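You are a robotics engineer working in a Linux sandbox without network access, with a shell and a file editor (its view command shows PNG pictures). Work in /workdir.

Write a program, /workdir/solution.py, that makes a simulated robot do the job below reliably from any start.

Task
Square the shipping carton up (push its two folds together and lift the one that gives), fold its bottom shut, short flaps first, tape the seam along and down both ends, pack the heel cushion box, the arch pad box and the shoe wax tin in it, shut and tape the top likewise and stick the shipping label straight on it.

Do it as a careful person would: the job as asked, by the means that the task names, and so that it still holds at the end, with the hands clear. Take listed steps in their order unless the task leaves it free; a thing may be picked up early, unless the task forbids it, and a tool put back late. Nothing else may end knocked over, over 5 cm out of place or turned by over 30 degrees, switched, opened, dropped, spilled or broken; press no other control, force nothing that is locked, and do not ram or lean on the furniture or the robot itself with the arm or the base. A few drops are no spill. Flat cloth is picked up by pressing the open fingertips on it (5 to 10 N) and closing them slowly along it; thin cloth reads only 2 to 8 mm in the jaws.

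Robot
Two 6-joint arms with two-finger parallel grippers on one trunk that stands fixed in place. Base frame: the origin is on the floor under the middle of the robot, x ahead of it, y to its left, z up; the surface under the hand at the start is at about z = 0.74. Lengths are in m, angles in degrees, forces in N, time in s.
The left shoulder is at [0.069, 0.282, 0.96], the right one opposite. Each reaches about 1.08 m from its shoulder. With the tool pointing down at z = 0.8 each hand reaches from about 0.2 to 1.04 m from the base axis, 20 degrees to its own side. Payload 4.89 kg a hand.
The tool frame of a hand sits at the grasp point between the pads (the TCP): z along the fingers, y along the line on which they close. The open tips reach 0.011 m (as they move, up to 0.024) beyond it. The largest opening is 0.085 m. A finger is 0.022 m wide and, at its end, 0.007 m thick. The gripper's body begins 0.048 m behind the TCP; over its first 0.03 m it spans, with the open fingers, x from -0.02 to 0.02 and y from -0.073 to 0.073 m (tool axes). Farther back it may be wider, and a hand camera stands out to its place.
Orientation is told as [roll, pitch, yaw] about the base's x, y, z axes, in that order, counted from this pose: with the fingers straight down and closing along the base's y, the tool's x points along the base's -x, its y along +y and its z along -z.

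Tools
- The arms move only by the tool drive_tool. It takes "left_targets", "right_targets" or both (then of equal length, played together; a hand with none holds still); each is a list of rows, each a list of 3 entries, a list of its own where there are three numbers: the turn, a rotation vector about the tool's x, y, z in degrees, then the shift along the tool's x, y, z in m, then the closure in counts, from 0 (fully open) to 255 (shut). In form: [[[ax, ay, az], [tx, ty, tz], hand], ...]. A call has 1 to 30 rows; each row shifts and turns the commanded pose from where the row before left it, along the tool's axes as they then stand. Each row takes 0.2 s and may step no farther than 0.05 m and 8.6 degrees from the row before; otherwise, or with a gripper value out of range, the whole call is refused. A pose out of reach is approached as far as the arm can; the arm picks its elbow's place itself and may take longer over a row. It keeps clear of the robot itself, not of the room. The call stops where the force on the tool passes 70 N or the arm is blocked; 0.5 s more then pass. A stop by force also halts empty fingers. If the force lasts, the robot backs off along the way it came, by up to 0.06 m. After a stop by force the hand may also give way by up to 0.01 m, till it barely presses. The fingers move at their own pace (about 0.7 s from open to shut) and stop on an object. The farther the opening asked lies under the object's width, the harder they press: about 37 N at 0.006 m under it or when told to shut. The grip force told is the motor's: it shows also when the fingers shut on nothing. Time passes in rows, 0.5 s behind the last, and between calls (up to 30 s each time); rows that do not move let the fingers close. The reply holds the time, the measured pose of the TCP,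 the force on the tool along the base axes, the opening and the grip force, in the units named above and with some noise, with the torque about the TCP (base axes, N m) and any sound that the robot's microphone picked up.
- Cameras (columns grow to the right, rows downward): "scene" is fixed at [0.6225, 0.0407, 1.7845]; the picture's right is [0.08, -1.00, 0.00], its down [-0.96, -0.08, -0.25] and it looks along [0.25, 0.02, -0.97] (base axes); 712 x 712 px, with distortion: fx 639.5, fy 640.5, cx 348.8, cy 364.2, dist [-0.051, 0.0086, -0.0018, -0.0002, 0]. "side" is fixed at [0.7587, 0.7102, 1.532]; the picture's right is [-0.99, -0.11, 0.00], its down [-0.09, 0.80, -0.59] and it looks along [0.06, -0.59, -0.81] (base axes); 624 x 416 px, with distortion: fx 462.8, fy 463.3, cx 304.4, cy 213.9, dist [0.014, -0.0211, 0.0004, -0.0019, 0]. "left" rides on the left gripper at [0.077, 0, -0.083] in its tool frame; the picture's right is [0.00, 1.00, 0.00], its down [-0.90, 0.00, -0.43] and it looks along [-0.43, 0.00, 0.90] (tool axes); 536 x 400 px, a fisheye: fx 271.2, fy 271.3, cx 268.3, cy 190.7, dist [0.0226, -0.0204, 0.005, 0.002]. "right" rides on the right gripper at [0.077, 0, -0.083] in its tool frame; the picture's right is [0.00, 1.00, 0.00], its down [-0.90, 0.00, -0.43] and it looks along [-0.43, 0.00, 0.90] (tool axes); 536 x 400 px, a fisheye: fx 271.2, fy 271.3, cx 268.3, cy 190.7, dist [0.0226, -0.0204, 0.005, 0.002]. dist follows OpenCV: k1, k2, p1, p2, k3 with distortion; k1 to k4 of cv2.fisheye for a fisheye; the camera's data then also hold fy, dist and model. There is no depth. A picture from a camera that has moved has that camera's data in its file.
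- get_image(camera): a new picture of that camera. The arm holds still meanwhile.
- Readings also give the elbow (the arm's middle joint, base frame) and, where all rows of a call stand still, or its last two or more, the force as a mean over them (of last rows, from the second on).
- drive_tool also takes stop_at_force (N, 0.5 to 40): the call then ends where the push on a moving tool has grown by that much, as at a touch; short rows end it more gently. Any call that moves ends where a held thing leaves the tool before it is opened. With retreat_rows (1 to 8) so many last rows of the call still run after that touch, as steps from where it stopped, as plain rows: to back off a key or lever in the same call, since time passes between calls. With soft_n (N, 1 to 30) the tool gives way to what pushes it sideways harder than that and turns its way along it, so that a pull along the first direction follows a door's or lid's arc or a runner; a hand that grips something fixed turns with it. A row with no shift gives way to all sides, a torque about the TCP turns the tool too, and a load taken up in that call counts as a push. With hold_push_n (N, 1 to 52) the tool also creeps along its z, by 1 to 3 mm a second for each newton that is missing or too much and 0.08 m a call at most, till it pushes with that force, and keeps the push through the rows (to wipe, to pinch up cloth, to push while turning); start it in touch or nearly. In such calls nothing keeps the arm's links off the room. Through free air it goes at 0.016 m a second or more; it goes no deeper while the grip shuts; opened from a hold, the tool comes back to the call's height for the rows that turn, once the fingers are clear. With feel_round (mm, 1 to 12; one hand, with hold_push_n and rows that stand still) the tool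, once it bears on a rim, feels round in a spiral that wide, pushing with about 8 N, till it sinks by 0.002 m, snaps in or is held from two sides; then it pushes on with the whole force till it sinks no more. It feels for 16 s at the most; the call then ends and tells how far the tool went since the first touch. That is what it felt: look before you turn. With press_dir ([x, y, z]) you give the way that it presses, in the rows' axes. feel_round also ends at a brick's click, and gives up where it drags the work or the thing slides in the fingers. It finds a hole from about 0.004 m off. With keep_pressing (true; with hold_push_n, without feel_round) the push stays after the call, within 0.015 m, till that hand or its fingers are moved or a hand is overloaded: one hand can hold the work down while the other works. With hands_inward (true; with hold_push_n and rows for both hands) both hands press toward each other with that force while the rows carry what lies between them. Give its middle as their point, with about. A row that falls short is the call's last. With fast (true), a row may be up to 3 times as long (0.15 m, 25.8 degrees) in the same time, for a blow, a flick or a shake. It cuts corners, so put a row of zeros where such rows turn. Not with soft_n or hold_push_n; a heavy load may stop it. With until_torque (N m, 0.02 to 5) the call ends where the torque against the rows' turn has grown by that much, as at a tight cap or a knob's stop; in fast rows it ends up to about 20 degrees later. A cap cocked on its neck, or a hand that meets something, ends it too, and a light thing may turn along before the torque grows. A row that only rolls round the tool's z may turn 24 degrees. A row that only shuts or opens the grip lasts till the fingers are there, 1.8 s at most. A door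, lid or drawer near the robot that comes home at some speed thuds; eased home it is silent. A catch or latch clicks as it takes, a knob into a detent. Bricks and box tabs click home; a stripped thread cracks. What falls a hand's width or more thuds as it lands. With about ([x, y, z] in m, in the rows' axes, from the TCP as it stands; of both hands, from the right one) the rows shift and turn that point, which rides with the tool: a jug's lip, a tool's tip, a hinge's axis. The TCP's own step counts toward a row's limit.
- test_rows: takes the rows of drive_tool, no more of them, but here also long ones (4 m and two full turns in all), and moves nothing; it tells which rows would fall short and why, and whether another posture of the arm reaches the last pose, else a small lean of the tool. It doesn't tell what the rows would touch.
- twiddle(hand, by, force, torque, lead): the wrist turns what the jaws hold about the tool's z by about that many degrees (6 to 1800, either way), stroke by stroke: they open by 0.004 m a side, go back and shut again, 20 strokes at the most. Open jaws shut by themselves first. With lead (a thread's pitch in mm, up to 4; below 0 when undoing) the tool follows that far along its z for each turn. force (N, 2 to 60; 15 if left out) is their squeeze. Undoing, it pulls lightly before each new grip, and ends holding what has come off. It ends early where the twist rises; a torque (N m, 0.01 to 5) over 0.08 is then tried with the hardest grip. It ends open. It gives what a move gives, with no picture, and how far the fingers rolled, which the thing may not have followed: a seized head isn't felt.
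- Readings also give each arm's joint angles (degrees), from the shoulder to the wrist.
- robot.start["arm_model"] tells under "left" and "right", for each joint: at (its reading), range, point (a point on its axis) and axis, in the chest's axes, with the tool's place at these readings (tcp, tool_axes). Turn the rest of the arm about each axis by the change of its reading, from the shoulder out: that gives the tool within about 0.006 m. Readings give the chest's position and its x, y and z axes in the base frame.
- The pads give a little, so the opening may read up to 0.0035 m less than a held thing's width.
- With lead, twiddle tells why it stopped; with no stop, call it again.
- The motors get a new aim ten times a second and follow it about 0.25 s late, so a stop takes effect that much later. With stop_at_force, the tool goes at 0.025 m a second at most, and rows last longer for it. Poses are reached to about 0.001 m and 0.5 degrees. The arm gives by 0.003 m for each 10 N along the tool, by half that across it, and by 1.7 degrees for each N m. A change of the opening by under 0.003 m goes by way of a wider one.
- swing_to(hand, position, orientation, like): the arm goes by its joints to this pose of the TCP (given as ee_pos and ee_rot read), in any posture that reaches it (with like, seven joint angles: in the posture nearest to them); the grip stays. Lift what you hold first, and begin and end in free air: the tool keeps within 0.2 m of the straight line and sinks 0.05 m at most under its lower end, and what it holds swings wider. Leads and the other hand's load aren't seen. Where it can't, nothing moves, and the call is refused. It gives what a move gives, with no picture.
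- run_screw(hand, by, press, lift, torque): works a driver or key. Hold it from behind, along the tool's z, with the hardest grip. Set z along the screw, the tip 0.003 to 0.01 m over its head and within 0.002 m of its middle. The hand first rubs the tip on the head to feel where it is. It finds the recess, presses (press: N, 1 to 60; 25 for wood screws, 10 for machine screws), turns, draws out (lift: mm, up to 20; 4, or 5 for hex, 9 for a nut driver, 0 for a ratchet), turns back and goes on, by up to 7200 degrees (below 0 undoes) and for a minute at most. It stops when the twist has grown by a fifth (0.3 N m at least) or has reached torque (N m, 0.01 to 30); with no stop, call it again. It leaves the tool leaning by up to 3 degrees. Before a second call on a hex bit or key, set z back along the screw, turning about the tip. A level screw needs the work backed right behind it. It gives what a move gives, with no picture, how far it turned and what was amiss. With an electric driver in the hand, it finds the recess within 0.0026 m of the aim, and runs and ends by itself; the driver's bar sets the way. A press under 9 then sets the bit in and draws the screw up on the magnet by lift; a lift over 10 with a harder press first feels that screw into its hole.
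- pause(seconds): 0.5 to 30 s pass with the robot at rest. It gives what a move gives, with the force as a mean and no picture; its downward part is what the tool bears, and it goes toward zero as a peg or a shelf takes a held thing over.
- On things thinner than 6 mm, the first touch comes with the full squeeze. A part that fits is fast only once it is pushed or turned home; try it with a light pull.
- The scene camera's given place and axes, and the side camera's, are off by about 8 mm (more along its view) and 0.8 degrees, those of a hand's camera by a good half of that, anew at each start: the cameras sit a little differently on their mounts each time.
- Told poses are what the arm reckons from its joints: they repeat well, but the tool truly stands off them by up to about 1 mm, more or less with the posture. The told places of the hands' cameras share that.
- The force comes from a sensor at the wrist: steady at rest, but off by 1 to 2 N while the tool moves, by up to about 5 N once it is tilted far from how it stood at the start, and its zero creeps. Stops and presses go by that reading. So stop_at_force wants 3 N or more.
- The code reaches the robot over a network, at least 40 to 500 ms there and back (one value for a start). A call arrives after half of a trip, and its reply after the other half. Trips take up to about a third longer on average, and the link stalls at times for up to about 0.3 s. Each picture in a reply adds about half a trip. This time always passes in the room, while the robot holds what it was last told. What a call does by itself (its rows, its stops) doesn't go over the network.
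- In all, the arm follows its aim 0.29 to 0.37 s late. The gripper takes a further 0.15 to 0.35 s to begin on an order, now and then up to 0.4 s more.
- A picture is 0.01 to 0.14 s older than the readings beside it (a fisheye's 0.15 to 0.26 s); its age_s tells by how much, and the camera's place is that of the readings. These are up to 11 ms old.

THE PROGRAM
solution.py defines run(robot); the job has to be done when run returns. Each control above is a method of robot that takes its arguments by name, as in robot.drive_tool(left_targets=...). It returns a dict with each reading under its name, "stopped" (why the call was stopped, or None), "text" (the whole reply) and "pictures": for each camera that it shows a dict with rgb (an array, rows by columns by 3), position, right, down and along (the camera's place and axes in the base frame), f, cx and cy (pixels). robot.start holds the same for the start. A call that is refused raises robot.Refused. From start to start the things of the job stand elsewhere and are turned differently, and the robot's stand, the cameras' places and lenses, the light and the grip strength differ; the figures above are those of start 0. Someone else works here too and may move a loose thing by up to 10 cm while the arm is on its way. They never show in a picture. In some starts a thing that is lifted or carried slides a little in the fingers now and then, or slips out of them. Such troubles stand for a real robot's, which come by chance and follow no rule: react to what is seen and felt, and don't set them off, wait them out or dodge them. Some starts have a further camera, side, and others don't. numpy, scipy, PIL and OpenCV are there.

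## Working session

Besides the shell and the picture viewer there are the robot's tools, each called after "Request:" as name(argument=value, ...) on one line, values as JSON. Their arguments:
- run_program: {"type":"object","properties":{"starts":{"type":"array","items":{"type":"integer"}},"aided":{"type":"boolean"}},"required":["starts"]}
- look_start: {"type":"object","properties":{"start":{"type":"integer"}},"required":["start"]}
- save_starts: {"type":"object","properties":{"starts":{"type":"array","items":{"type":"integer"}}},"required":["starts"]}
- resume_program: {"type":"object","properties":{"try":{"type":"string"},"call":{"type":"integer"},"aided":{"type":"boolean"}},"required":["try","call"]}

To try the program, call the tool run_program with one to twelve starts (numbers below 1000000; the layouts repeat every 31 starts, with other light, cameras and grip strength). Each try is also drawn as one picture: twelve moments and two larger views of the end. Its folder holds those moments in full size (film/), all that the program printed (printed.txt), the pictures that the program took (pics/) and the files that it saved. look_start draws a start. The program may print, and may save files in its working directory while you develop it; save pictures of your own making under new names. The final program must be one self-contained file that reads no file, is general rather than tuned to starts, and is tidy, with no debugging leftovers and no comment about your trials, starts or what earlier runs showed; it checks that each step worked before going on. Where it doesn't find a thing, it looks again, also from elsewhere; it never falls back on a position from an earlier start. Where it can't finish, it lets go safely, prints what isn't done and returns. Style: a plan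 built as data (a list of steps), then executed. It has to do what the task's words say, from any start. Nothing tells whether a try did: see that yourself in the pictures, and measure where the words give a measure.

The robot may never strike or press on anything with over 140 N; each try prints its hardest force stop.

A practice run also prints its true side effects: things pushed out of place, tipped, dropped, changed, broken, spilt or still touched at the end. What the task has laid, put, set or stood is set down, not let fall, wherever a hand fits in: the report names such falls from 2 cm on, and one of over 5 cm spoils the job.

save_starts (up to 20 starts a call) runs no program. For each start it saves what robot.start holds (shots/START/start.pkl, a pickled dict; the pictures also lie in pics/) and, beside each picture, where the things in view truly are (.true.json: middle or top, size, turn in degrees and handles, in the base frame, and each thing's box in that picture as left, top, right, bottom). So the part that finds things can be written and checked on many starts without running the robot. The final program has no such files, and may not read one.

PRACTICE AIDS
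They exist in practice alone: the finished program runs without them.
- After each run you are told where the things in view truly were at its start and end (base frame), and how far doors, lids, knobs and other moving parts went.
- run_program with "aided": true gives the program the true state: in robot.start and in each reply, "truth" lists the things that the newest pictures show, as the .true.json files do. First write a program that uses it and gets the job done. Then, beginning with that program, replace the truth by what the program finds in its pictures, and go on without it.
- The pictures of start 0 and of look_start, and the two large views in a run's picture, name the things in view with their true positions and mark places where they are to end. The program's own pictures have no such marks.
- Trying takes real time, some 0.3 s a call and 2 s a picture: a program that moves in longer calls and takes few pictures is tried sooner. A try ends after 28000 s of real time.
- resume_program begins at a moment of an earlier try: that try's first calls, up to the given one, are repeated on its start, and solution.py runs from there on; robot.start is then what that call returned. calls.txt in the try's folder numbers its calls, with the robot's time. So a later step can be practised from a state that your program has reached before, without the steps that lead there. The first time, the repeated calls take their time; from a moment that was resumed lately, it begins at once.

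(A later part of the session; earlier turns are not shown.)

```bash
cd /workdir && cat dev/core.py
```

```text
import re
from collections import Counter, defaultdict, namedtuple
from contextlib import suppress
from copy import copy
from itertools import product

import cv2
import numpy as np
from scipy.optimize import least_squares
from scipy.spatial.transform import Rotation

X, Y, Z = np.eye(3)
EYE = np.eye(3)
HANDS = ('left', 'right')
SIDE, OTHER = {'left': 1, 'right': -1}, {'left': 'right', 'right': 'left'}
TABLE = 0.74
OPEN = 0.085


class Failure(Exception):
    """A step did not work."""


def require(condition, complaint):
    if not condition:
        raise Failure(complaint)


# ---------------------------------------------------------------- geometry

def vec(*a):
    return np.array(a, float)


def unit(v):
    return np.asarray(v, float) / np.linalg.norm(v)


def cosd(a):
    return np.cos(np.radians(a))


def sind(a):
    return np.sin(np.radians(a))


def wrap(a, period=360):
    return (a + period / 2) % period - period / 2


def rot(axis, deg):
    return Rotation.from_rotvec(unit(axis) * np.radians(deg)).as_matrix()


def turn_between(a, b):
    """Rotation vector (degrees, in a's axes) that takes a to b."""
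    return np.degrees(Rotation.from_matrix(a.T @ b).as_rotvec())


def yawed(deg):
    c, s = cosd(deg), sind(deg)
    return np.array([[c, -s, 0], [s, c, 0], [0, 0, 1]])


def frame(z, x):
    z = unit(z)
    x = unit(x - z * (x @ z))
    return np.column_stack([x, np.cross(z, x), z])


DOWN = np.diag([-1., 1., -1.])


def tip_length(opening):
    """How far the fingertips reach beyond the grasp point."""
    return 0.024 - 0.057 * (1 - np.sqrt(1 - ((opening / 2 - 0.005) / 0.057) ** 2))


class Pose:
    """Place, axes and finger opening of a hand."""

    def __init__(self, p, R, o):
        self.p, self.R, self.o = np.asarray(p, float), R, o

    @staticmethod
    def tip(point, R, o=0.0):
        return Pose(point - R[:, 2] * tip_length(o), R, o)

    def __add__(self, shift):
        return Pose(self.p + shift, self.R, self.o)

    def __sub__(self, shift):
        return self + -shift

    def opened(self, o):
        return Pose(self.p, self.R, o)

    def back(self, distance):
        return self - distance * self.R[:, 2]

    def placed(self, origin, Q):
        return Pose(origin + Q @ self.p, Q @ self.R, self.o)

    def inverse(self):
        """Origin and axes of the outer frame as seen from the hand."""
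        return -self.p @ self.R, self.R.T


# -------------------------------------------------------------- kinematics

SHOULDER = vec(0.06, -0.42, 0.96)
UPPER, FORE, OFFSET, WRIST, TOOL = 0.425, 0.392, 0.134, 0.1, 0.242
LOW = vec(-100, -80, 13, -50, 14, -171)
HIGH = vec(100, 105, 155, 268, 166, 171)


def mirror(hand):
    return vec(1, -SIDE[hand] * 1., 1)


def joints(hand, pose):
    """Joint angles for a pose; out of reach, they leave their working range."""
    m = mirror(hand)
    x, z = pose.R[:, 0] * m, pose.R[:, 2] * m
    d = pose.p * m - TOOL * z - SHOULDER
    q1 = np.arctan2(d[1], d[0]) - np.arcsin(min(1, OFFSET / np.hypot(d[0], d[1])))
    a, n = vec(np.cos(q1), np.sin(q1), 0), vec(-np.sin(q1), np.cos(q1), 0)
    q5 = np.arccos(np.clip(z @ n, -1, 1))
    e = np.cross(z, n) / (np.sin(q5) + 1e-9)
    u, v = (d - WRIST * e) @ a, d[2] - WRIST * e[2]
    q3 = np.arccos(np.clip((u * u + v * v - UPPER ** 2 - FORE ** 2) / (2 * UPPER * FORE), -1, 1))
    q2 = np.arctan2(u, v) - np.arctan2(FORE * np.sin(q3), UPPER + FORE * np.cos(q3))
    q4 = (np.degrees(q2 + q3 - np.arctan2(e @ a, e[2])) + 166) % 360 - 76
    q6 = np.arctan2(np.cross(x, e) @ z, -e @ x)
    return np.degrees([q1, q2, q3, np.radians(q4), q5, q6])


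def slack(q):
    """Degrees by which the joints stay inside their working range."""
    return min((q - LOW).min(), (HIGH - q).min())


def chain(hand, q):
    """Tool place, tool axes and the arm's links (ends and radius) at these joint angles."""
    q1, q2, q3, q4, q5, q6 = np.radians(q)
    a, n = vec(np.cos(q1), np.sin(q1), 0), vec(-np.sin(q1), np.cos(q1), 0)
    elbow = SHOULDER + UPPER * (np.sin(q2) * a + np.cos(q2) * Z)
    w1 = elbow + FORE * (np.sin(q2 + q3) * a + np.cos(q2 + q3) * Z)
    phi = q2 + q3 - q4 + np.pi / 2
    e, f = np.sin(phi) * a + np.cos(phi) * Z, np.cos(phi) * a - np.sin(phi) * Z
    w = w1 + OFFSET * n + WRIST * e
    z = np.cos(q5) * n + np.sin(q5) * f
    x = -e * np.cos(q6) + (np.cos(q5) * f - np.sin(q5) * n) * -np.sin(q6)
    m = mirror(hand)
    ends = np.array([(SHOULDER + 0.138 * n, elbow + 0.138 * n), (elbow + 0.138 * n, elbow - 0.02 * n),
                     (elbow + 0.007 * n, w1 + 0.007 * n), (w1 - 0.02 * n, w1 + OFFSET * n),
                     (w1 + OFFSET * n - 0.02 * e, w), (w - 0.02 * z, w + 0.11 * z)]) * m
    x, z = x * m, z * m
    return w * m + TOOL * z, np.column_stack([x, np.cross(z, x), z]), ends


LINK_BALLS = [(i, t, r) for i, (count, r) in enumerate(
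    ((9, .06), (4, .06), (11, .046), (5, .046), (4, .044), (5, .042))) for t in np.linspace(0, 1, count)]
LINK_INDEX, LINK_SHARE, LINK_RADIUS = (np.array(c) for c in zip(*LINK_BALLS))


def balls_along(a, b, r, spacing=1.0):
    a, b = np.array(a, float), np.array(b, float)
    count = int(np.linalg.norm(b - a) / max(r * spacing, 0.008)) + 2
    return np.c_[np.linspace(a, b, count), np.full(count, r)]


def hand_balls(o, known={}):
    """The gripper and its camera as balls (x, y, z, radius) in the tool frame."""
    o = round(o, 3)
    if o not in known:
        t, k = tip_length(o), o / OPEN
        parts = [((0, 0, -0.14), (0, 0, -0.105), 0.0385), ((0, -0.02, -0.082), (0, 0.02, -0.082), 0.02),
                 ((0.084, 0, -0.098), (0.084, 0, -0.098), 0.024), ((0.03, 0, -0.125), (0.08, 0, -0.115), 0.012)]
        for s in (-1, 1):
            for x in (-0.007, 0.007):
                knee = (x, s * (o / 2 + 0.0257), t - 0.051)
                parts += [((x, s * (o / 2 + 0.0035), t - 0.004), (x, s * (o / 2 + 0.0035), t - 0.036), 0.004),
                          ((x, s * (o / 2 + 0.007), t - 0.035), knee, 0.006),
                          (knee, (x, s * (0.0552 + 0.007 * k), -0.0635 - 0.024 * k ** 1.5), 0.007),
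                          ((2 * x, s * (o / 2 + 0.0077), t - 0.0445), (2 * x, s * 0.0132, -0.0775), 0.006)]
        known[o] = np.vstack([balls_along(*part, spacing=1.5) for part in parts])
    return known[o]


def moved_balls(balls, origin, R):
    return np.c_[origin + balls[:, :3] @ R.T, balls[:, 3]]


def arm_balls(hand, q, o, load=None):
    p, R, ends = chain(hand, q)
    links = ends[LINK_INDEX, 0] + (ends[LINK_INDEX, 1] - ends[LINK_INDEX, 0]) * LINK_SHARE[:, None]
    tool = hand_balls(o) if load is None else np.vstack([hand_balls(o), load])
    return np.vstack([np.c_[links, LINK_RADIUS], moved_balls(tool, p, R)])


def ball_gap(a, b):
    square = (a[:, :3] ** 2).sum(1)[:, None] + (b[:, :3] ** 2).sum(1) - 2 * a[:, :3] @ b[:, :3].T
    return (np.sqrt(np.maximum(square, 0)) - a[:, 3:] - b[:, 3]).min()


class Blocks:
    """The boxes or cylinders that enclose some prisms, each given by the corners of its floor and its lid."""

    def __init__(self, prisms):
        self.R = np.array([frame(high[0] - low[0], low[1] - low[0]) for low, high in prisms])
        local = [corners.reshape(-1, 3) @ R for corners, R in zip(prisms, self.R)]
        low, high = np.array([p.min(0) for p in local]), np.array([p.max(0) for p in local])
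        self.middle, self.half = (low + high)[:, None] / 2, (high - low)[:, None] / 2
        self.cylinders = [i for i, corners in enumerate(prisms) if corners.shape[1] > 4]

    def gap(self, balls):
        d = np.abs(balls[:, :3] @ self.R - self.middle)
        for i in self.cylinders:
            d[i, :, 0], d[i, :, 1] = np.hypot(d[i, :, 0], d[i, :, 1]), 0
        d -= self.half
        return (np.sqrt((np.maximum(d, 0) ** 2).sum(2)) + np.minimum(d.max(2), 0) - balls[:, 3]).min()


# ------------------------------------------------------------------ motion

ROW_SHIFT, ROW_TURN, MAX_ROWS = 0.048, 8.4, 30
AXIAL_GIVE, SIDE_GIVE = 0.00035, 0.00044
JOINT_WEIGHT = vec(1.6, 1.6, 1.2, 1, 1, 0.8)


def line(a, b, step=ROW_SHIFT, turn=ROW_TURN, count=None):
    """Poses from a (left out) to b."""
    spin = turn_between(a.R, b.R)
    count = count or row_count(a, b, step, turn)
    return [Pose(a.p + (b.p - a.p) * f, a.R @ Rotation.from_rotvec(np.radians(spin * f)).as_matrix(), b.o)
            for f in np.arange(1, count + 1) / count]


def row_count(a, b, step=ROW_SHIFT, turn=ROW_TURN):
    need = max(np.linalg.norm(b.p - a.p) / step, np.linalg.norm(turn_between(a.R, b.R)) / turn)
    return max(1, int(np.ceil(need - 1e-6)))


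class Rig:
    """The two arms, with a model of what stands around them."""

    def __init__(self, robot):
        self.robot = robot
        self.reading = robot.start
        self.room, self.sounds = {}, ''
        self.load = dict.fromkeys(HANDS)
        self.aim = {h: self.measured(h) for h in HANDS}
        self.random = np.random.default_rng(1)

    def measured(self, hand):
        angles = Rotation.from_euler('xyz', self.reading[hand + '_ee_rot'], degrees=True)
        return Pose(self.reading[hand + '_ee_pos'], angles.as_matrix() @ DOWN, self.opening(hand))

    def opening(self, hand):
        return float(np.clip(self.reading[hand + '_opening'], 0, OPEN))

    def force(self, hand):
        return np.array(self.reading[hand + '_contact_force'])

    def torque(self, hand):
        return np.array(self.reading[hand + '_ft_torque'])

    def heard(self, sound):
        return re.search(r'\b%s\b' % sound, self.sounds) is not None

    def pause(self, seconds=0.5):
        self.reading = self.robot.pause(seconds=seconds)

    def settle(self, free_hands):
        """Lets the arms come to rest. A stop leaves their aim a little uncertain; a hand in free air shows it."""
        self.pause()
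        for hand in free_hands:
            aim, measured = self.aim[hand], self.measured(hand)
            if row_count(aim, measured, 0.0015, 0.8) > 1:
                self.aim[hand] = measured.opened(aim.o)

    def play(self, tracks, may_stop=False, **options):
        """Drives the hands through their rows of poses; tells whether they got through unstopped."""
        length, first = max(len(t) for t in tracks.values()), 0
        while first < length:
            targets, meant, last = {}, dict(self.aim), min(first + MAX_ROWS, length)
            for hand, track in tracks.items():
                rows, at = [], self.aim[hand]
                for i in range(first, last):
                    to = track[min(i, len(track) - 1)]
                    rows.append([turn_between(at.R, to.R).round(4).tolist(), (at.R.T @ (to.p - at.p)).round(6).tolist(),
                                 int(np.clip(round(255 * (1 - to.o / OPEN)), 0, 255))])
                    at = to
                targets[hand + '_targets'], meant[hand] = rows, at
            self.reading = self.robot.drive_tool(**targets, **options)
            self.aim.update(meant)
            self.sounds += ''.join(re.findall(r'heard:(.*)', self.reading['text']))
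            stopped, short = self.reading['stopped'], 'out of reach' in self.reading['text']
            for hand in HANDS:
                if stopped or hand + ' hand out of reach' in self.reading['text']:
                    self.aim[hand] = self.measured(hand).opened(self.aim[hand].o)
            require(not short, 'a hand fell short of its aim')
            if stopped:
                row = re.search(r'row (\d+) \((left|right) hand\): the held thing left', stopped)
                if row and self.load[row[2]] is None:
                    first = min(first + int(row[1]), length - 1)
                    rest = [{h: tracks[h][min(i, len(tracks[h]) - 1)] if h in tracks else meant[h] for h in HANDS}
                            for i in range(first, length)]
                    return self.move(*rest, may_stop=may_stop, **options)
                require(may_stop or 'stop_at_force' in options, 'a move was ' + stopped.split(';')[0])
                return False
            first = last
        return True

    def move(self, *stations, step=ROW_SHIFT, turn=ROW_TURN, dwell=0, **options):
        """Straight moves through stations, each a dict of hand: pose."""
        hands = [h for h in HANDS if any(h in s for s in stations)]
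        tracks = {h: [self.aim[h]] for h in hands}
        for station in stations:
            pairs = {h: (tracks[h][-1], station.get(h, tracks[h][-1])) for h in hands}
            count = max(row_count(a, b, step, turn) for a, b in pairs.values())
            for h, (a, b) in pairs.items():
                tracks[h] += line(a, b, count=count)
        return self.play({h: t[1:] + t[-1:] * dwell for h, t in tracks.items()}, **options)

    def grip(self, **openings):
        return self.move({h: self.aim[h].opened(o) for h, o in openings.items()}, may_stop=True)

    def bear_down(self, hand, force, idle):
        """Adjusts a hand that presses downward until it does so with about this force."""
        for _ in range(3):
            missing = force - (self.force(hand) - idle)[2]
            if abs(missing) > 3:
                self.move({hand: self.aim[hand] - Z * np.clip(missing * AXIAL_GIVE, -0.004, 0.004)}, dwell=2)

    def body(self, hand, pose=None):
        pose = pose or self.aim[hand]
        return arm_balls(hand, joints(hand, pose), pose.o, self.load[hand])

    def room_gap(self, balls, ignore=()):
        return min(blocks.gap(balls) for name, blocks in self.room.items() if name not in ignore)

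    def leeway(self, stations, ignore=(), floor=-1.0):
        """The least gap at these stations; a degree that a joint has to spare counts as 2 mm."""
        least = 1.0
        for station in stations:
            for hand, pose in station.items():
                least = min(least, slack(joints(hand, pose)) * 0.002)
            if least > floor:
                bodies = [self.body(hand, pose) for hand, pose in station.items()]
                least = min(least, self.room_gap(np.vstack(bodies), ignore), ball_gap(*bodies) if len(bodies) > 1 else 1)
            if least <= floor:
                break
        return least

    def choose(self, options, stations, ignore=(), enough=0.02):
        """The first option whose stations leave enough leeway, else the one that leaves most."""
        best, most = None, -1.0
        for option in options:
            leeway = self.leeway(stations(option), ignore, most)
            if leeway > most:
                best, most = option, leeway
            if most >= enough:
                break
        require(most > -0.002, 'there is no room for the arms')
        return best

    def travel(self, goals, margin=0.025):
        """Brings hands to their goal poses on ways that keep clear of the room and of each other."""
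        for hand, goal in goals.items():
            require(slack(joints(hand, goal)) > -6, 'a pose is out of reach for the %s hand' % hand)
        for order in (list(goals), list(goals)[::-1]):
            where, tracks = dict(self.aim), {}
            for hand in order:
                other = OTHER[hand]
                way = self.find_way(hand, where[hand], goals[hand], self.body(other, where[other]), margin)
                if way is None:
                    break
                tracks[hand], where[hand] = way, goals[hand]
            else:
                return self.play(self.interleave(tracks, margin))
        raise Failure('no clear way for the arms')

    def interleave(self, tracks, margin):
        """Lets the second hand start as early as it can without meeting the first."""
        if len(tracks) < 2:
            return tracks
        (a, first), (b, second) = tracks.items()
        balls_a, balls_b = [self.body(a, p) for p in first], [self.body(b, p) for p in second]
        least = min(margin, ball_gap(balls_a[-1], balls_b[-1]), ball_gap(self.body(a), self.body(b))) - 0.003
        for wait in range(0, len(first), 3):
            if all(ball_gap(balls_a[min(i + wait, len(first) - 1)], balls_b[min(i, len(second) - 1)]) > least
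                   for i in range(max(len(second), len(first) - wait))):
                break
        else:
            wait = len(first)
        return {a: first, b: [self.aim[b]] * wait + second}

    def find_way(self, hand, start, goal, other, margin):
        """Rows of poses from start to goal, found in joint space; None if there is no way."""
        def gaps(q, o):
            balls = arm_balls(hand, q, o, self.load[hand])
            return np.array([ball_gap(balls, other)] + [blocks.gap(balls) for blocks in self.room.values()])

        def clear(q):
            ease = min(np.abs(q - q0).max(), np.abs(q - q1).max()) * 0.002
            return all((gaps(q, o) >= np.minimum(margin, least + ease)).all() for o in openings)

        def free(a, b):
            count = int(np.abs((b - a) * JOINT_WEIGHT).max() / 2.5) + 2
            shares = np.linspace(0, 1, count)[1:]
            return all(clear(a + (b - a) * f) for f in np.r_[shares[2::4], np.delete(shares, np.s_[2::4])])

        def length(path):
            return sum(np.linalg.norm((b - a) * JOINT_WEIGHT) for a, b in zip(path, path[1:]))

        def escapes(pose):
            shifts = [Z * 0.04, Z * 0.1, Z * 0.2, Z * 0.3, -0.07 * pose.R[:, 2], -0.14 * pose.R[:, 2] + 0.05 * Z,
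                      vec(-0.1, 0, 0.12), vec(-0.15, 0.1 * SIDE[hand], 0.22), vec(0, 0.1 * SIDE[hand], 0.1)]
            found = [joints(hand, pose + s) for s in shifts]
            return [joints(hand, pose)] + [q for q in found if slack(q) > 0]

        q0, q1 = joints(hand, start), joints(hand, goal)
        openings = {start.o, goal.o} if self.load[hand] is None else {self.opening(hand)}
        least = np.min([gaps(q, o) for q in (q0, q1) for o in openings], axis=0) - 0.003
        if least[0] < -0.003:
            return None
        outs = [q for q in escapes(start) if free(q0, q)]
        ins = [q for q in escapes(goal) if free(q, q1)]
        paths = sorted(([q0, a, b, q1] for a in outs for b in ins), key=length)
        path = next((p for p in paths if free(p[1], p[2])), None)
        for _ in range(400 if path is None and outs and ins else 0):
            a, b = outs[self.random.integers(len(outs))], ins[self.random.integers(len(ins))]
            middle = (a + b) / 2 + self.random.normal(0, 1, 6) * vec(15, 15, 18, 25, 25, 30)
            if slack(middle) > 0 and clear(middle) and free(a, middle) and free(middle, b):
                path = [q0, a, middle, b, q1]
                break
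        if path is None:
            return None
        rows, last = [], start
        fine = [a + (b - a) * f for a, b in zip(path, path[1:])
                for f in np.linspace(0, 1, int(np.abs((b - a) * JOINT_WEIGHT).max() / 0.7) + 2)[1:]]
        poses = [Pose(*chain(hand, q)[:2], goal.o) for q in fine[:-1]] + [goal]
        corners = [np.abs(q[None] - np.array(path[1:-1])).max(1).min() < 1e-9 for q in fine]
        for pose, following, corner in zip(poses, poses[1:], corners):
            if row_count(last, following) > 1 or (corner and row_count(last, pose, 0.01, 2) > 1):
                rows.append(pose)
                last = pose
        return rows + line(last, goal)
```

```bash
cd /workdir && sed -n 298,475p dev/job.py
```

```text
    def fold_long_flaps(self):
        """Holds the short flaps down and folds the long ones over them."""
        rig, carton = self.rig, self.carton

        def press(height):
            R = leaning(Y * (1 + 12 * ramp(height, 0.03, 0.11)), -Y)
            return {'left': touch_pose(vec(0, -0.04 + 0.02 * ramp(height, 0.03, 0.11), height), Z, R, OPEN).placed(*carton.top())}

        def flap(hand, angle, away=0.0, lean=None):
            out, radius = -Y * SIDE[hand], {'left': 0.08, 'right': 0.084}[hand]
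            R = leaning(leans[hand] if lean is None else lean, out)
            pose = flap_pose(out * WIDTH / 2 - Z * 0.001, out, angle, radius - (radius - 0.055) * angle / 90, R, 0.05, away)
            return {hand: pose.placed(*carton.top())}

        if carton.flaps[1] > 35:
            return
        self.keep_in_place()
        leans = {'right': Y * 22, 'left': rig.choose([vec(along, -15, 0) for along in (0, 10, 20, 30)],
                                                     lambda lean: [flap('left', a, 0.02, lean) for a in (0, 45, 90)], ['carton'])}
        self.bench.approach(carton, {**press(0.11), **flap('right', 0, 0.025)})
        rig.move(press(0.03), press(-0.028), step=0.025, dwell=1)
        rig.move(*(flap('right', a) for a in (0, 8, 16, 25, 35, 45, 60, 75, 90)), flap('right', 90, -0.004))
        rig.move(press(0.125))
        rig.travel(flap('left', 0, 0.02))
        rig.move(*(flap('left', a) for a in np.linspace(0, 92, 9)))
        rig.pause(4)
        rig.move(*({**flap('left', a, away), **flap('right', a, away)} for a, away in ((70, 0), (50, 0), (35, 0.03))))
        carton.flaps[:] = LONG_FOLDED
        self.bench.find(carton)
        require(carton.flaps[1] > 35, 'the long flaps do not stay down')

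    # ---- taking and setting down

    def take(self, hand, thing, grasps, width, balls):
        """Picks a thing up by one of its grasps; where reach is short, the hand leans and the thing tilts into it."""
        rig, bench = self.rig, self.bench
        openings = (max(width + 0.02, min(width + 0.033, 0.07)), width + 0.015, width + 0.01)

        def reach(opening, roll, grasp):
            pose = grasp.placed(thing.foot(), thing.axes())
            return Pose(pose.p, pose.R @ rot(X, roll), opening)

        opening, roll, grasp = rig.choose(product(openings, (0, -5, 5, -10, 10), grasps),
                                          lambda option: [{hand: reach(*option).back(d)} for d in (0, 0.08)],
                                          [thing.name, 'order board', 'bench'], 0.004)
        bench.approach(thing, {hand: reach(opening, roll, grasp).back(0.08) - thing.sidestep()})
        pose = reach(opening, roll, grasp)
        rig.move({hand: pose.back(0.04) - thing.sidestep()}, step=0.02)
        if rig.move({hand: pose - thing.sidestep()}, {hand: pose}, stop_at_force=15):
            rig.grip(**{hand: 0.0})
        if abs(rig.opening(hand) - width) > 0.007:
            rig.grip(**{hand: opening})
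            bench.missing.append(thing)
            raise Failure('the %s is not in the fingers' % thing.name)
        self.held[hand] = Held(thing, grasp, balls)
        self.homes.setdefault(thing, (pose, thing.place))
        rig.load[hand] = self.held[hand].load()
        bench.things.remove(thing)
        bench.map_room()
        rig.move({hand: rig.aim[hand] + Z * 0.015}, {hand: rig.aim[hand] + vec(-0.01, 0, 0.07)}, step=0.025)
        self.check_hold(hand)

    def is_holding(self, hand):
        return self.rig.opening(hand) > 0.006

    def see_hold(self, hand):
        """Sees how the thing sits in the hand."""
        held, views = self.held[hand], self.bench.shoot(hand)
        require(self.is_holding(hand), 'the %s has slipped out of the fingers' % held.name)
        held.pose = self.rig.measured(hand)
        fit = refine(held, held.place, views)
        if fit.share < 0.7:
            fit = best_fit(fit, [refine(held, place, views) for place in held.other_shapes()], 0.1)
        if fit.share > 0.5:
            held.place = fit.place
        self.rig.load[hand] = held.load()

    def check_hold(self, hand):
        self.see_hold(hand)
        held = self.held[hand]
        require(np.abs(held.place[:3]).max() < 0.013 and abs(held.place[3]) < held.thing.most_turn,
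                'the %s has slid in the fingers' % held.name)

    def set_down(self, hand, pose):
        """Lowers the held thing from over its place until it stands, and opens the fingers as the pose says."""
        rig, held = self.rig, self.held[hand]
        shut = held.carrying(pose).opened(0.0)
        for force in (3.5, 6):
            touched = not rig.move({hand: shut - Z * 0.025}, step=0.004, stop_at_force=force)
            require(self.is_holding(hand), 'the %s has slipped out of the fingers' % held.name)
            require(touched, 'the %s finds nothing to stand on' % held.name)
            if rig.aim[hand].p[2] < shut.p[2] + 0.005:
                break
        self.held[hand] = rig.load[hand] = None
        del self.homes[held.thing]
        rig.grip(**{hand: pose.o})

    def put_back(self, hand):
        """Sets the held thing down where it was first taken from."""
        rig, held = self.rig, self.held[hand]
        pose, place = self.homes[held.thing]
        rig.travel({OTHER[hand]: PARKED[OTHER[hand]], hand: held.carrying(pose.opened(0.0) + vec(-0.01, 0, 0.11))})
        self.see_hold(hand)
        rig.move(*({hand: held.carrying(pose.opened(0.0) + Z * up)} for up in (0.1, 0.02)), step=0.025, stop_at_force=12)
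        self.set_down(hand, pose)
        held.thing.place = place
        self.bench.things.append(held.thing)
        self.bench.map_room()
        rig.move(*({hand: rig.aim[hand].back(distance) - held.thing.sidestep()} for distance in (0, 0.08)))

    # ---- taping

    def take_gun(self):
        self.take('right', self.bench.gun, [GUN_GRASP + Z * GUN_HEIGHT], 0.022, GUN_BALLS + (0, 0, GUN_HEIGHT, 0))

    def return_gun(self):
        if self.bench.gun in self.homes:
            if not self.held['right']:
                self.take_gun()
            self.put_back('right')

    def tape(self):
        """Holds the long flaps shut and runs a strip up one end, along the seam and down the other end."""
        rig, carton, offset = self.rig, self.carton, np.zeros(3)

        def hold(height, o):
            return {'left': touch_pose(vec(0.06, 0, height), Z, leaning(X * 20, X), o).placed(*carton.top())}

        def steady(height, along, lean):
            return {'left': touch_pose(vec(along, -0.07, height), Z, leaning(-Y * lean, -Y)).placed(origin, Q)}

        def roller(way_point):
            return {'right': self.held['right'].carrying(roller_pose(*(way_point + offset)).placed(origin, Q))}

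        def roll(way, step):
            rig.move(*(roller(way_point) for way_point in way), step=step, turn=6, dwell=2)

        def lay(way, step):
            roll(way, step)
            require(not rig.heard('snap'), 'the tape has torn')

        def lean_on_end(force):
            """Corrects the way toward this push on the far wall; tells whether the push is nearly there."""
            excess = (rig.force('right') - idle_force) @ Q[:, 0] - force
            offset[0] += np.clip(excess * 0.4, -2.5, 2.5)
            return excess > -2.5

        self.keep_in_place()
        self.take_gun()
        self.bench.approach(carton, hold(0.11, OPEN))
        origin, Q = carton.top()
        rig.move(hold(0.06, OPEN), hold(0.004, 0.065), hold(-0.009, 0.065), step=0.014)
        carton.flaps[:] = FLAPS_SHUT
        self.bench.map_room()

        rig.travel(roller(TAPE_START - X * 25))
        self.check_hold('right')
        roll([TAPE_START - X * 12], 0.012)
        idle_force, idle_torque, reach, push = rig.force('right'), rig.torque('right'), -4.0, 0.0
        rig.sounds, shut, walls = '', rig.opening('right'), []
        while push < 6 - 1.5 * rig.heard('rip') and rig.opening('right') < shut + 0.001 - 0.0006 * rig.heard('rip'):
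            reach += np.clip((5.7 - push) * 1.2, 1, 4)
            require(reach < 24, 'the roller does not meet the carton')
            roll([TAPE_START + X * reach], 0.006)
            push = (rig.torque('right') - idle_torque) @ Q[:, 1] / 0.164
            walls += [reach - push * 1.2] * bool(push > 3)
        offset[0] = min(walls, default=reach - push * 1.2)
        lay(TAPE_UP_WALL, 0.008)
        require(rig.heard('rip'), 'the tape did not take hold')
        lay(TAPE_ONTO_TOP, 0.008)
        offset[1] = np.clip(((rig.force('right') - idle_force)[2] - 10) * 0.35, -4, 4)
        lay(TAPE_FIRST_HALF, 0.012)

        rest = [roller(way_point) for way_point in TAPE_FIRST_HALF[-1:] + TAPE_SECOND_HALF + (TAPE_END,)]
        spot = rig.choose(product((0, -0.03, 0.03), (15, 25, 35)),
                          lambda spot: [{**steady(0, *spot), **station} for station in rest], ['carton'])
        rig.move({'left': rig.aim['left'].back(0.04).opened(OPEN) + Q[:, 0] * 0.02})
        rig.travel(steady(0.03, *spot), margin=0.015)
```

```bash
cd /workdir && cat dev/scene.py && cat /tmp/ed1.py | head -20 && cat tools/mk.sh tools/brief.sh tools/dryall.sh
```

```text
# ------------------------------------------------------------------ looking

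CAMERA_AT = vec(0.077, 0, -0.083)
BENCH = Blocks([block(vec(1.1, 0, TABLE - 0.1), (1.05, 3, 0.2))])
UNSEEN_THINGS = Blocks([block(vec(1.1, 0, TABLE), (1.05, 3, 0.3))])
WHOLE_BENCH = vec(0.8, 0, TABLE), (0.24, 0.6)
AZIMUTHS = {'left': (150, 110, 185, 80), 'right': (235, 265, 200, 290)}


def camera_pose(eye, target, o=OPEN):
    """The pose in which a hand's camera looks from eye at target, past the fingers."""
    z = unit(target - eye)
    R = frame(z, -z * (1, 1, 0)) @ rot(Y, 19)
    return Pose(eye - R @ CAMERA_AT, R, o)


def back_of_bench(x, y):
    """What the arms keep out of: the instruction card and the stand, behind x and to the right of y."""
    return Blocks([block(vec(x + 0.2, y - 1, 0.9), (0.4, 2, 0.32)), block(vec(1.35, 0, 0.9), (0.4, 3, 0.32))])


class Bench:
    """The things of the job, and the looking that keeps their places up to date."""

    def __init__(self, rig):
        self.rig, self.mats = rig, {}
        self.fixes = {name: np.zeros(6) for name in CAMERA_SLACK}
        self.carton = Carton('carton', 0.8, 0.03, 0, 2, *FLAPS_OPEN, LYING)
        self.gun = Gun('tape gun', 0, 0, 90)
        self.feeder = Feeder('label feeder', 0, 0, 0, FEEDER_HEIGHT)
        self.board = OrderBoard('order board')
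        self.goods = {article.name: article for article in (
            Article('heel cushion box', (0.11, 0.052, 0.036), 'blue'),
            Article('arch pad box', (0.12, 0.046, 0.03), 'yellow'),
            Tin('shoe wax tin', (0.055, 0.055, 0.025), 'red'))}
        self.things, self.settled, self.missing, self.sightings = [], [], [], []
        self.surveyed, self.side = False, 0
        self.back = back_of_bench(1.02, 1.0)
        rig.room = {'bench': UNSEEN_THINGS, 'back': self.back}

    def map_room(self):
        self.rig.room = {thing.name: Blocks([part.corners for part in thing.parts()]) for thing in self.things}
        self.rig.room.update(bench=BENCH, back=self.back)

    def shoot(self, *cameras):
        rig = self.rig
        rig.settle([hand for hand in HANDS if hand in cameras and rig.load[hand] is None])
        arms = [arm_balls(h, joints(h, rig.measured(h)), rig.opening(h)) for h in HANDS]
        loaded = np.vstack(arms + [rig.body(h) for h in HANDS])
        return [View(name, rig.robot.get_image(camera=name)['pictures'][name],
                     np.vstack(arms) if name in HANDS else loaded, self.fixes, self.mats) for name in cameras]

    def others(self, thing):
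        return [part for other in self.things if other is not thing for part in other.parts()]

    def is_packed(self, article):
        local = (article.foot() - self.carton.foot()) @ self.carton.top()[1]
        return self.carton.tipped == TOP_UP and (np.abs(local[:2]) < (LENGTH / 2, WIDTH / 2)).all()

    def floor_under(self, article):
        on_board = (np.abs((article.foot() - self.board.foot()) @ self.board.axes()) < ORDER_BOARD / 2).all()
        return 2 * BOARD if self.is_packed(article) else ORDER_BOARD[2] * (on_board or not self.surveyed)

    def locate(self, thing, views, rigid=False, region=None):
        """Fits a thing to the views, near its last place or anywhere in a region; tells whether it is there.

        A rigid fit only follows a thing of known shape, and leaves one that is out of view where it was."""
        others = self.others(thing)

        def fits(places):
            return [refine(thing, place, views, others, rigid) for place in places]

        if region:
            fit, areas = Fit(thing.place, 0, 0, 0), [(np.r_[region[0][:2], thing.place[2:]], region[1])]
        else:
            fit, *rivals = fits([thing.place] + ([] if rigid else thing.other_shapes()))
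            if rigid and fit.seen < 25:
                return True
            fit = best_fit(fit, rivals, 0.05)
            areas = [(place, (0.13, 0.13)) for place in (fit.place, *thing.elsewhere)]
        for area in areas:
            if fit.share < 0.75:
                fit = best_fit(fit, [found for found in fits(search(thing, views, *area)) if found.firmness >= 6], 0.1)
        if fit.share < thing.least_share - 0.1 * rigid or (fit.firmness < 6 and not rigid):
            return False
        thing.place, thing.elsewhere = fit.place, []
        if isinstance(thing, Article):
            thing.place[3] = self.floor_under(thing)
        return True

    def notice(self, thing, views):
        """Takes note if a thing that happens to be in view has been moved."""
        fit = refine(thing, thing.place, views, self.others(thing), rigid=True)
        if fit.seen > 40 and (fit.share < 0.6 or not thing.is_near(fit.place, 0.01, 5)):
            self.locate(thing, views)

    def viewpoints(self, target, hands, turn=0, azimuths=AZIMUTHS, away=0.26, up=0.32):
        """Poses from which the hands' cameras see a point."""
        rig, goals = self.rig, {}
        for hand in hands:
            other = OTHER[hand]
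            beside = {other: goals.get(other, rig.aim[other])} if other in goals or other not in hands else {}
            poses = [camera_pose(target + yawed(a) @ X * away * far + Z * up, target)
                     for far in (1, 0.7) for a in np.roll(azimuths[hand], -turn)]
            with suppress(Failure):
                goals[hand] = rig.choose(poses, lambda pose: [{hand: pose, **beside}])
        require(goals, 'there is no room to look from')
        return goals

    def find(self, thing):
        """Looks at a thing with the empty hands, from other sides if it isn't found; returns the views."""
        self.map_room()
        for turn in range(3):
            goals = self.viewpoints(thing.middle(), [h for h in HANDS if self.rig.load[h] is None], turn + self.side)
            self.rig.travel(goals)
            views = self.shoot('scene', *goals)
            if self.locate(thing, views) or (turn and self.locate(thing, views, region=WHOLE_BENCH)):
                for other in self.things:
                    if other is not thing and other not in self.settled + self.missing:
                        self.notice(other, views)
                self.map_room()
                return views
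        raise Failure('the %s is not to be seen' % thing.name)

    def approach(self, thing, goals, margin=0.025):
        """Brings hands to poses near a thing and makes sure that it is still there; returns the views."""
        before = thing.place.copy()
        self.rig.travel(goals, margin)
        views = self.shoot('scene', *goals)
        stayed = self.locate(thing, views, rigid=True) and thing.is_near(before, 0.012, 5)
        self.map_room()
        if not stayed:
            self.missing.append(thing)
            raise Failure('the %s is no longer where it was' % thing.name)
        return views

    def calibrate(self, views):
        """Adds views of the carton, as it stands now, to those that tell how the cameras sit."""
        model = copy(self.carton)
        self.sightings.append((model, views, self.others(self.carton)))
        calibrate(self.sightings, self.fixes)
        self.carton.place = model.place.copy()

    def survey(self):
        """Finds everything on the bench, and with the flat carton's help how the cameras sit."""
        rig, carton = self.rig, self.carton
        self.things = []
        self.fixes.update({name: np.zeros(6) for name in CAMERA_SLACK})
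        rig.travel({h: camera_pose(vec(0.55, 0.03 + 0.3 * SIDE[h], 1.2), vec(0.82, 0.03 + 0.28 * SIDE[h], TABLE))
                    for h in HANDS})
        views = self.shoot('scene', *HANDS)
        carton.place = search(carton, views, np.r_[0.8, 0.03, 0, carton.place[3:]], (0.14, 0.26), 1)[0]
        for turn in (1, 2):
            azimuths = {'left': (105, 160, 130), 'right': (200, 255, 230)}
            rig.travel(self.viewpoints(carton.foot(), HANDS, turn - 1 + self.side, azimuths, 0.24, 0.37))
            views += self.shoot(*HANDS)
        self.sightings = []
        self.calibrate(views)
        require(refine(carton, carton.place, views).share > 0.75, 'the flat carton is not to be seen')
        self.things.append(carton)
        for side, things in ((-1, [self.gun, self.feeder]), (1, self.goods.values())):
            for thing in things:
                self.seek(thing, views, (carton.foot() + Y * 0.35 * side, (0.22, 0.26)))
        self.seek(self.board, views, (np.median([article.foot() for article in self.goods.values()], axis=0), (0.06, 0.06)))
        self.back = back_of_bench(max(1.02, self.gun.place[0] + 0.07), carton.place[1] + 0.27)
        self.surveyed = True
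        self.map_room()

    def seek(self, thing, views, region):
        """Finds a thing in a region: in these views, or else from other sides."""
        hand, turn = HANDS[int(region[0][1] < 0)], 0
        while not self.locate(thing, views, region=region):
            require(turn < 3, 'the %s is not to be seen' % thing.name)
            self.rig.travel(self.viewpoints(region[0], [hand], turn, up=0.4))
            views, turn = self.shoot('scene', hand), turn + 1
        self.things.append(thing)
import re
def sub(path, pairs):
    s=open(path).read()
    for a,b in pairs:
        assert s.count(a)==1,(path,s.count(a),a)
        s=s.replace(a,b)
    open(path,'w').write(s)
#!/bin/bash
# mk.sh [extra files]: builds solution.py
cd /workdir; cat dev/core.py dev/sight.py dev/scene.py dev/job.py "$@" > solution.py; python3 -m py_compile solution.py && echo built $(wc -l < solution.py) lines
#!/bin/bash
# brief.sh RUN: the unusual lines of each log
for d in /workdir/runs/$1*; do echo "### $(basename $d)"; grep -a "FAILURE\|SYNC\|BAD\|NOTFOUND\|PRINT\|held thing\|Traceback\|Error\|^   tape\|passed\|blocked\|thud\|reach" $d/log.txt | cut -c1-${W:-200}; done
#!/bin/bash
cd /workdir; export OMP_NUM_THREADS=1 OPENBLAS_NUM_THREADS=1
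python3 tools/dry2.py $(seq 0 15) > /tmp/d1.txt 2>&1 & python3 tools/dry2.py $(seq 16 30) > /tmp/d2.txt 2>&1; wait
cat /tmp/d1.txt /tmp/d2.txt | awk '/== start/{h=$3;next} /^   flat/{f=$0;next} /^   calls/{next} {if(h!=""){print "== " h f; h=""} print}' | cut -c1-190
```

```bash
cd /workdir && cp -r dev bak/dev_036 && cat tools/dry2.py && sed -n 1,200p dev/sight.py
```

```text
# dry2.py starts... : kinematic dry run of the whole plan with stubbed vision
import sys,os,time,pickle,builtins
src=''.join(open('/workdir/dev/%s.py'%n).read() for n in('core','sight','scene','job'))
exec(compile(src,'solution.py','exec'))
TR=pickle.load(open('/workdir/tools/truth2.pkl','rb')); np.set_printoptions(precision=3,suppress=True,linewidth=200)
VERB=os.environ.get('V'); LIM=float(os.environ.get('LIM',0.003))
class Fake:
    def __init__(s,st):
        s.t=0; s.n=0; s.pics=0; s.P={h:Pose(st[h+'_ee_pos'],Rotation.from_euler('xyz',st[h+'_ee_rot'],degrees=True).as_matrix()@DOWN,st[h+'_opening']) for h in HANDS}; s.job=None; s.tq=0; s.start=s.rd(); s.notes={}; s.width=None
    def rd(s):
        d={'t':s.t,'stopped':None,'text':'heard: rip'}; s.tq+=0.6
        for h in HANDS:
            d[h+'_ee_pos']=s.P[h].p.tolist(); d[h+'_ee_rot']=Rotation.from_matrix(s.P[h].R@DOWN).as_euler('xyz',degrees=True).tolist(); d[h+'_opening']=s.P[h].o; d[h+'_contact_force']=[0,0,0]; d[h+'_grip_force']=35; d[h+'_ft_torque']=[-s.tq*.64,-s.tq*.77,0]
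            if s.job and s.width and s.width[0]==h and s.P[h].o<s.width[1]: d[h+'_opening']=s.width[1]
        return d
    def pause(s,seconds): s.t+=seconds+0.3; return s.rd()
    def drive_tool(s,left_targets=None,right_targets=None,**kw):
        T={h:t for h,t in zip(HANDS,(left_targets,right_targets)) if t}; s.n+=1; n=len(next(iter(T.values()))); worst={}; rig=s.job.rig
        f=sys._getframe().f_back; trav=False
        while f.f_code.co_name in('play','move','travel','grip','roll','lay','approach'): trav|=f.f_code.co_name=='travel'; f=f.f_back
        for i in range(n):
            for h,t in T.items():
                a,d,g=t[i]; P=s.P[h]
                assert np.linalg.norm(d)<=0.05 and np.linalg.norm(a)<=8.6,(a,d)
                q0=joints(h,P); s.P[h]=P=Pose(P.p+P.R@d,P.R@Rotation.from_rotvec(np.radians(a)).as_matrix(),OPEN*(1-g/255)); q=joints(h,P)
                if slack(q)<-2: worst[h+' limit']=np.round(q)
                if np.abs(q-q0).max()>30: worst[h+' jump']=np.round(q-q0)
            if i%2 and i<n-1: continue
            B={h:rig.body(h,s.P[h].opened(max(s.P[h].o,s.width[1] if s.width and s.width[0]==h and rig.load[h] is not None else 0))) for h in HANDS}
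            G={'arms':ball_gap(*B.values())}; G.update({h[0]+'-'+k:b.gap(B[h]) for h in T for k,b in rig.room.items()})
            for k,v in G.items():
                if k[2:]=='carton' and not trav and f.f_code.co_name not in('pack','set_down'): continue
                if k[2:]=='bench' and f.f_code.co_name in('open_up','make_room','set_square','take','set_down','put_back'): continue
                if f.f_code.co_name in('take','set_down','put_back') and (k[2:] in('order board',) or f.f_code.co_name=='take' and k[2:]==f.f_locals['thing'].name and (n==1 or k[2]=='s')): continue
                if f.f_code.co_name=='set_down' and k[2:]=='carton': v=rig.room['carton'].gap(B[k[0]=='l' and 'left' or 'right'][lambda_(B[k[0]=='l' and 'left' or 'right'])]) if 0 else rig.room['carton'].gap((lambda b:b[b[:,2]>TABLE+0.035])(B['left' if k[0]=='l' else 'right']))
                if f.f_code.co_name=='label' and k=='r-label feeder': continue
                if v<LIM: worst[k]=round(float(min(v,worst.get(k,1))),4)
        s.t+=0.2*n+0.8
        if worst: print('   !!',s.title,'|',f.f_code.co_name,f.f_lineno,'travel' if trav else '',worst)
        r=s.rd()
        if f.f_code.co_name=='tape' and f.f_locals.get('steepness',0)>=55: r['text']='heard: snap'
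        if f.f_code.co_name=='set_down' and 'stop_at_force' in kw: r['stopped']='touch'
        return r
def true_places(b,T):
    t=T['shipping carton inside']; y=t['yaw']+90; c=np.array(t['top'])+yawed(y)@vec(0.045,-0.09,0); b.carton.place[:3]=c[0],c[1],y
    ok=True
    for th,n in [(b.gun,'red tape gun'),(b.feeder,'shipping label'),(b.board,'arch pad box')]+[(g,g.name) for g in b.goods.values()]:
        t=T.get(n)
        if not t and n=='shipping label' and 'label feeder' in T: t=dict(T['label feeder']); t['centre']=np.array(t['centre'])-yawed(t['yaw']+90)@X*0.014
        if not t: print('missing',n); ok=False; continue
        c=np.array(t['centre']); y=t['yaw']
        if th is b.gun: c=c-yawed(y)@vec(-0.1425,0.0515,0)
        if th is b.feeder: y+=90
        th.place[:3]=c[0],c[1],y; b.things.append(th)
    b.things.append(b.carton); b.back=back_of_bench(max(1.02,b.gun.place[0]+0.07),b.carton.place[1]+0.27); b.map_room(); b.surveyed=True; return ok
def shoot(self,*c): self.rig.pause(); self.rig.robot.t+=0.5*len(c); self.rig.robot.pics+=len(c); return []
Bench.shoot=shoot; Bench.locate=lambda *a,**k:True
Job.see_hold=lambda self,h: self.bench.shoot(h)
refine=lambda *a,**k: Fit(0,0,0,0)
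Rig.bear_down=Bench.calibrate=lambda *a: None
_take=Job.take
def take(self,hand,thing,grasp,width,*a): self.rig.robot.width=(hand,width); _take(self,hand,thing,grasp,width,*a)
Job.take=take
_sd=Job.set_down
def sd(self,*a): _sd(self,*a); self.rig.robot.width=None
Job.set_down=sd
_choose=Rig.choose
def choose(self,options,stations,ignore=(),enough=0.02):
    o=_choose(self,options,stations,ignore,enough); l=self.leeway(stations(o),ignore)
    if (VERB or l<min(enough-0.004,0.008)) and not isinstance(o,Pose) and not(isinstance(o,tuple) and isinstance(o[1],Pose)): print('      choose',self.robot.title,o,'%.3f'%l)
    return o
Rig.choose=choose
if __name__=='__main__':
  for s in map(int,sys.argv[1:]):
    st=pickle.load(open(f'/workdir/shots/{s}/start.pkl','rb')); F=Fake(st); F.job=job=Job(F); t0=time.process_time(); print('== start',s); F.title='survey'
    job.rig.travel({h: camera_pose(vec(0.55, 0.03 + 0.3 * SIDE[h], 1.2), vec(0.82, 0.03 + 0.28 * SIDE[h], TABLE)) for h in HANDS})
    if not true_places(job.bench,TR[s]): continue
    print('   flat',job.carton.place[:3],'->',job.sliding_way()[-1:],'work',job.work_place())
    for step in PLAN[1:]:
        F.title=step.title; t1=F.t; c1=time.process_time()
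        try: step.action(job,*step.arguments)
        except Failure as e:
            import traceback; print('   FAIL',step.title,e,[(f.name,f.lineno) for f in traceback.extract_tb(e.__traceback__)][1:]); break
        if VERB: print('   %-40s sim %.0f cpu %.1f'%(step.title,F.t-t1,time.process_time()-c1))
    print('   calls',F.n,'pics',F.pics,'sim',round(F.t),'cpu',round(time.process_time()-t0,1))


# ------------------------------------------------------------------ shapes

BOARD, LENGTH, WIDTH, FLAP = 0.0035, 0.22, 0.18, 0.09
SHORT_HINGE, LONG_HINGE = 0.047, 0.051
HALF_LENGTH, HALF_WIDTH, HALF_HEIGHT = LENGTH / 2 + BOARD, WIDTH / 2 + BOARD, LONG_HINGE + BOARD / 2
LYING, BOTTOM_UP, TURNED, TOP_UP = 0, 90, 180, 270
FLAPS_OPEN, SHORT_FOLDED, LONG_FOLDED, FLAPS_SHUT = FLAP_STATES = (0, 0), (72, 0), (85, 50), (90, 90)
LABEL_LENGTH, LABEL_WIDTH, FEEDER_HEIGHT = 0.138, 0.092, 0.075
ORDER_BOARD = vec(0.15, 0.22, 0.009)
ROLL, HANDLE, GUN_HEIGHT = vec(-0.1063, 0.0623, 0), vec(-0.2324, 0.0346, 0), 0.029
SQUARE = np.array([[[-1, -1, z], [1, -1, z], [1, 1, z], [-1, 1, z]] for z in (-1, 1)]) / 2
ROUND = np.array([[[cosd(a), sind(a), z] for a in range(0, 360, 12)] for z in (-1, 1)]) / 2

Part = namedtuple('Part', 'corners colour outlined', defaults=(None, True))


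def block(centre, size, R=EYE, form=SQUARE):
    return centre + (form * size) @ R.T


def placed(parts, origin, R):
    return [part._replace(corners=origin + part.corners @ R.T) for part in parts]


def all_corners(parts):
    return np.vstack([part.corners.reshape(-1, 3) for part in parts])


def carton_parts(shear, bottom, top):
    """Walls and flaps round the carton's middle: x toward its top, y along it, z from front to back."""
    slant = vec(0, -cosd(shear), sind(shear))
    parts = []
    for sign in (-1, 1):
        for is_long, along, out, middle in ((0, slant, np.cross(slant, X), Y * LENGTH / 2), (1, Y, Z, slant * WIDTH / 2)):
            length, hinge = (LENGTH, LONG_HINGE) if is_long else (WIDTH, SHORT_HINGE)
            out, middle = sign * out, sign * (middle + out * BOARD / 2)
            parts.append(Part(block(middle, (2 * hinge, length + 0.002, BOARD), np.column_stack([X, along, out])), 'card'))
            for end, angles in ((-X, bottom), (X, top)):
                c, s = cosd(angles[is_long]), sind(angles[is_long])
                axes = np.column_stack([end * c - out * s, along, out * c + end * s])
                centre = middle + end * hinge + axes[:, 0] * FLAP / 2
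                parts.append(Part(block(centre, (FLAP, length - 0.005, BOARD), axes), 'card'))
    return parts


class Thing:
    """Something on the bench: place is x, y, yaw and whatever else its shape depends on."""
    spread, grain, least_share = (0.05, 0.05, 30), 0.008, 0.6
    turns = np.arange(-90, 90, 12)

    def __init__(self, name, *place):
        self.name, self.place = name, np.array(place or (0, 0, 0), float)
        self.elsewhere = []

    def foot(self):
        return vec(self.place[0], self.place[1], TABLE)

    def middle(self):
        return all_corners(self.parts()).mean(0)

    def axes(self):
        return yawed(self.place[2])

    def parts(self, place=None):
        place = self.place if place is None else place
        return placed(self.shape(*place[3:]), vec(place[0], place[1], TABLE), yawed(place[2]))

    def is_near(self, place, distance, angle):
        return np.linalg.norm(self.place[:2] - place[:2]) < distance and abs(wrap(self.place[2] - place[2])) < angle

    def other_shapes(self):
        """Its place with each other shape that it might have."""
        return []

    def shape_in_hand(self):
        return self.shape(*self.place[3:])

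    def sidestep(self):
        """How the open fingers, once they are down beside it, move to where they grip it."""
        return np.zeros(3)


class Carton(Thing):
    """Its place goes on with the angle between its walls, those of its upper flaps, and how far it is tipped."""
    grain, least_share, turns = 0.012, 0.5, np.arange(-48, 49, 8)
    opened, bottom_shut = False, False

    shear = property(lambda self: self.place[3])
    flaps = property(lambda self: self.place[4:6])
    tipped = property(lambda self: self.place[6])

    @property
    def spread(self):
        return (0.05, 0.05, 30, 3 if self.bottom_shut else 15 * self.opened) + (15 * self.is_standing(),) * 2

    def is_standing(self):
        return self.tipped in (BOTTOM_UP, TOP_UP)

    def shape(self, shear, short, long, tipped):
        bottom = (short, long) if tipped == BOTTOM_UP else (90 * self.bottom_shut,) * 2
        top = (short, long) if tipped == TOP_UP else (0, 0)
        return placed(carton_parts(shear, bottom, top), Z * self.height(shear, tipped), rot(Y, tipped))

    @staticmethod
    def height(shear, tipped):
        """How high the middle of its walls is over the bench."""
        return {BOTTOM_UP: LONG_HINGE + FLAP, TOP_UP: HALF_HEIGHT}.get(tipped, BOARD + WIDTH / 2 * sind(shear))

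    def middle(self):
        return self.foot() + Z * self.height(self.shear, self.tipped)

    def front(self):
        """The middle of the wall on which it lies."""
        return self.foot() + self.axes()[:, 1] * WIDTH / 2 * cosd(self.shear)

    def sheared(self, shear):
        """Its place with the walls at another angle."""
        foot = self.front() - self.axes()[:, 1] * WIDTH / 2 * cosd(shear)
        return np.r_[foot[:2], self.place[2], shear, self.place[4:]]

    def top(self):
        """Origin and axes of its upper face as it stands: x along the seam, y across it."""
        return self.middle() + Z * HALF_HEIGHT, yawed(self.place[2] + 90)

    def other_shapes(self):
        if self.is_standing():
            return [np.r_[self.place[:4], flaps, self.tipped] for flaps in FLAP_STATES if np.abs(self.flaps - flaps).max() > 15]
        return [self.sheared(shear) for shear in range(5, 100, 15) if self.opened and not self.bottom_shut]


class Article(Thing):
    """A box of the order; its place goes on with the height at which it stands."""
    least_share, play, most_turn, righting = 0.45, (0.02, 0.003, 0.01, 15), 25, 0

    def __init__(self, name, size, colour):
        super().__init__(name, 0, 0, 0, ORDER_BOARD[2])
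        self.size, self.colour = np.array(size), 'printed ' + colour

    def shape(self, lift):
        return [Part(block(Z * (lift + self.size[2] / 2), self.size), self.colour)]


class Tin(Article):
    spread, turns = (0.05, 0.05), np.zeros(1)

    def shape(self, lift):
        return [Part(block(Z * (lift + self.size[2] / 2), self.size, form=ROUND), self.colour),
                Part(block(Z * (lift + self.size[2]), (0.046, 0.046, 0.0004), form=ROUND), 'white')]


class OrderBoard(Thing):
    def shape(self):
        return [Part(block(Z * ORDER_BOARD[2] / 2, ORDER_BOARD), 'card')]


class Gun(Thing):
    """The tape gun on its side, placed by its roller: x toward its nose, y toward its blade."""
    turns, play, most_turn, righting = np.arange(-180, 180, 9), (0.01, 0.001, 0.001, 20), 8, 30

    def shape(self):
        return placed([Part(block(ROLL + 0.0266 * Z, (0.0726, 0.0726, 0.0004), form=ROUND), 'red'),
                       Part(block(HANDLE, (0.126, 0.0197, 0.0234)), 'red'),
                       Part(block(ROLL, (0.104, 0.104, 0.051), form=ROUND), None, False),
                       Part(block(vec(-0.02, 0.01, 0), (0.064, 0.044, 0.058)), None, False)], Z * GUN_HEIGHT, EYE)

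    def shape_in_hand(self):
        return self.shape()[:1]

    def sidestep(self):
        """The fingers come up against the roll, which keeps the gun from tipping between them."""
        return self.axes()[:, 0] * 0.009


class Label(Thing):
    """The shipping label; its place goes on with the height at which it lies."""
    turns = np.arange(-60, 61, 10)

    def shape(self, height):
        return [Part(block(Z * height, (LABEL_LENGTH, LABEL_WIDTH, 0.0004)), 'white')]


class Feeder(Label):
    """The label feeder, placed by the label that it holds out."""

    def shape(self, height):
        body = block(vec(0.014, 0, height / 2 - 0.0005), (0.118, 0.12, height - 0.001))
        return super().shape(height) + [Part(body, None, False)]


class Held(Thing):
    """A thing in a hand; its place is how far it has slid along the tool's axes and turned between the pads."""

    def __init__(self, thing, grasp, balls):
        super().__init__(thing.name, 0, 0, 0, 0)
        self.thing, self.pose, self.balls = thing, grasp, moved_balls(balls, *grasp.inverse())
        self.gripped, self.spread = placed(thing.shape_in_hand(), *grasp.inverse()), thing.play

    def load(self):
```

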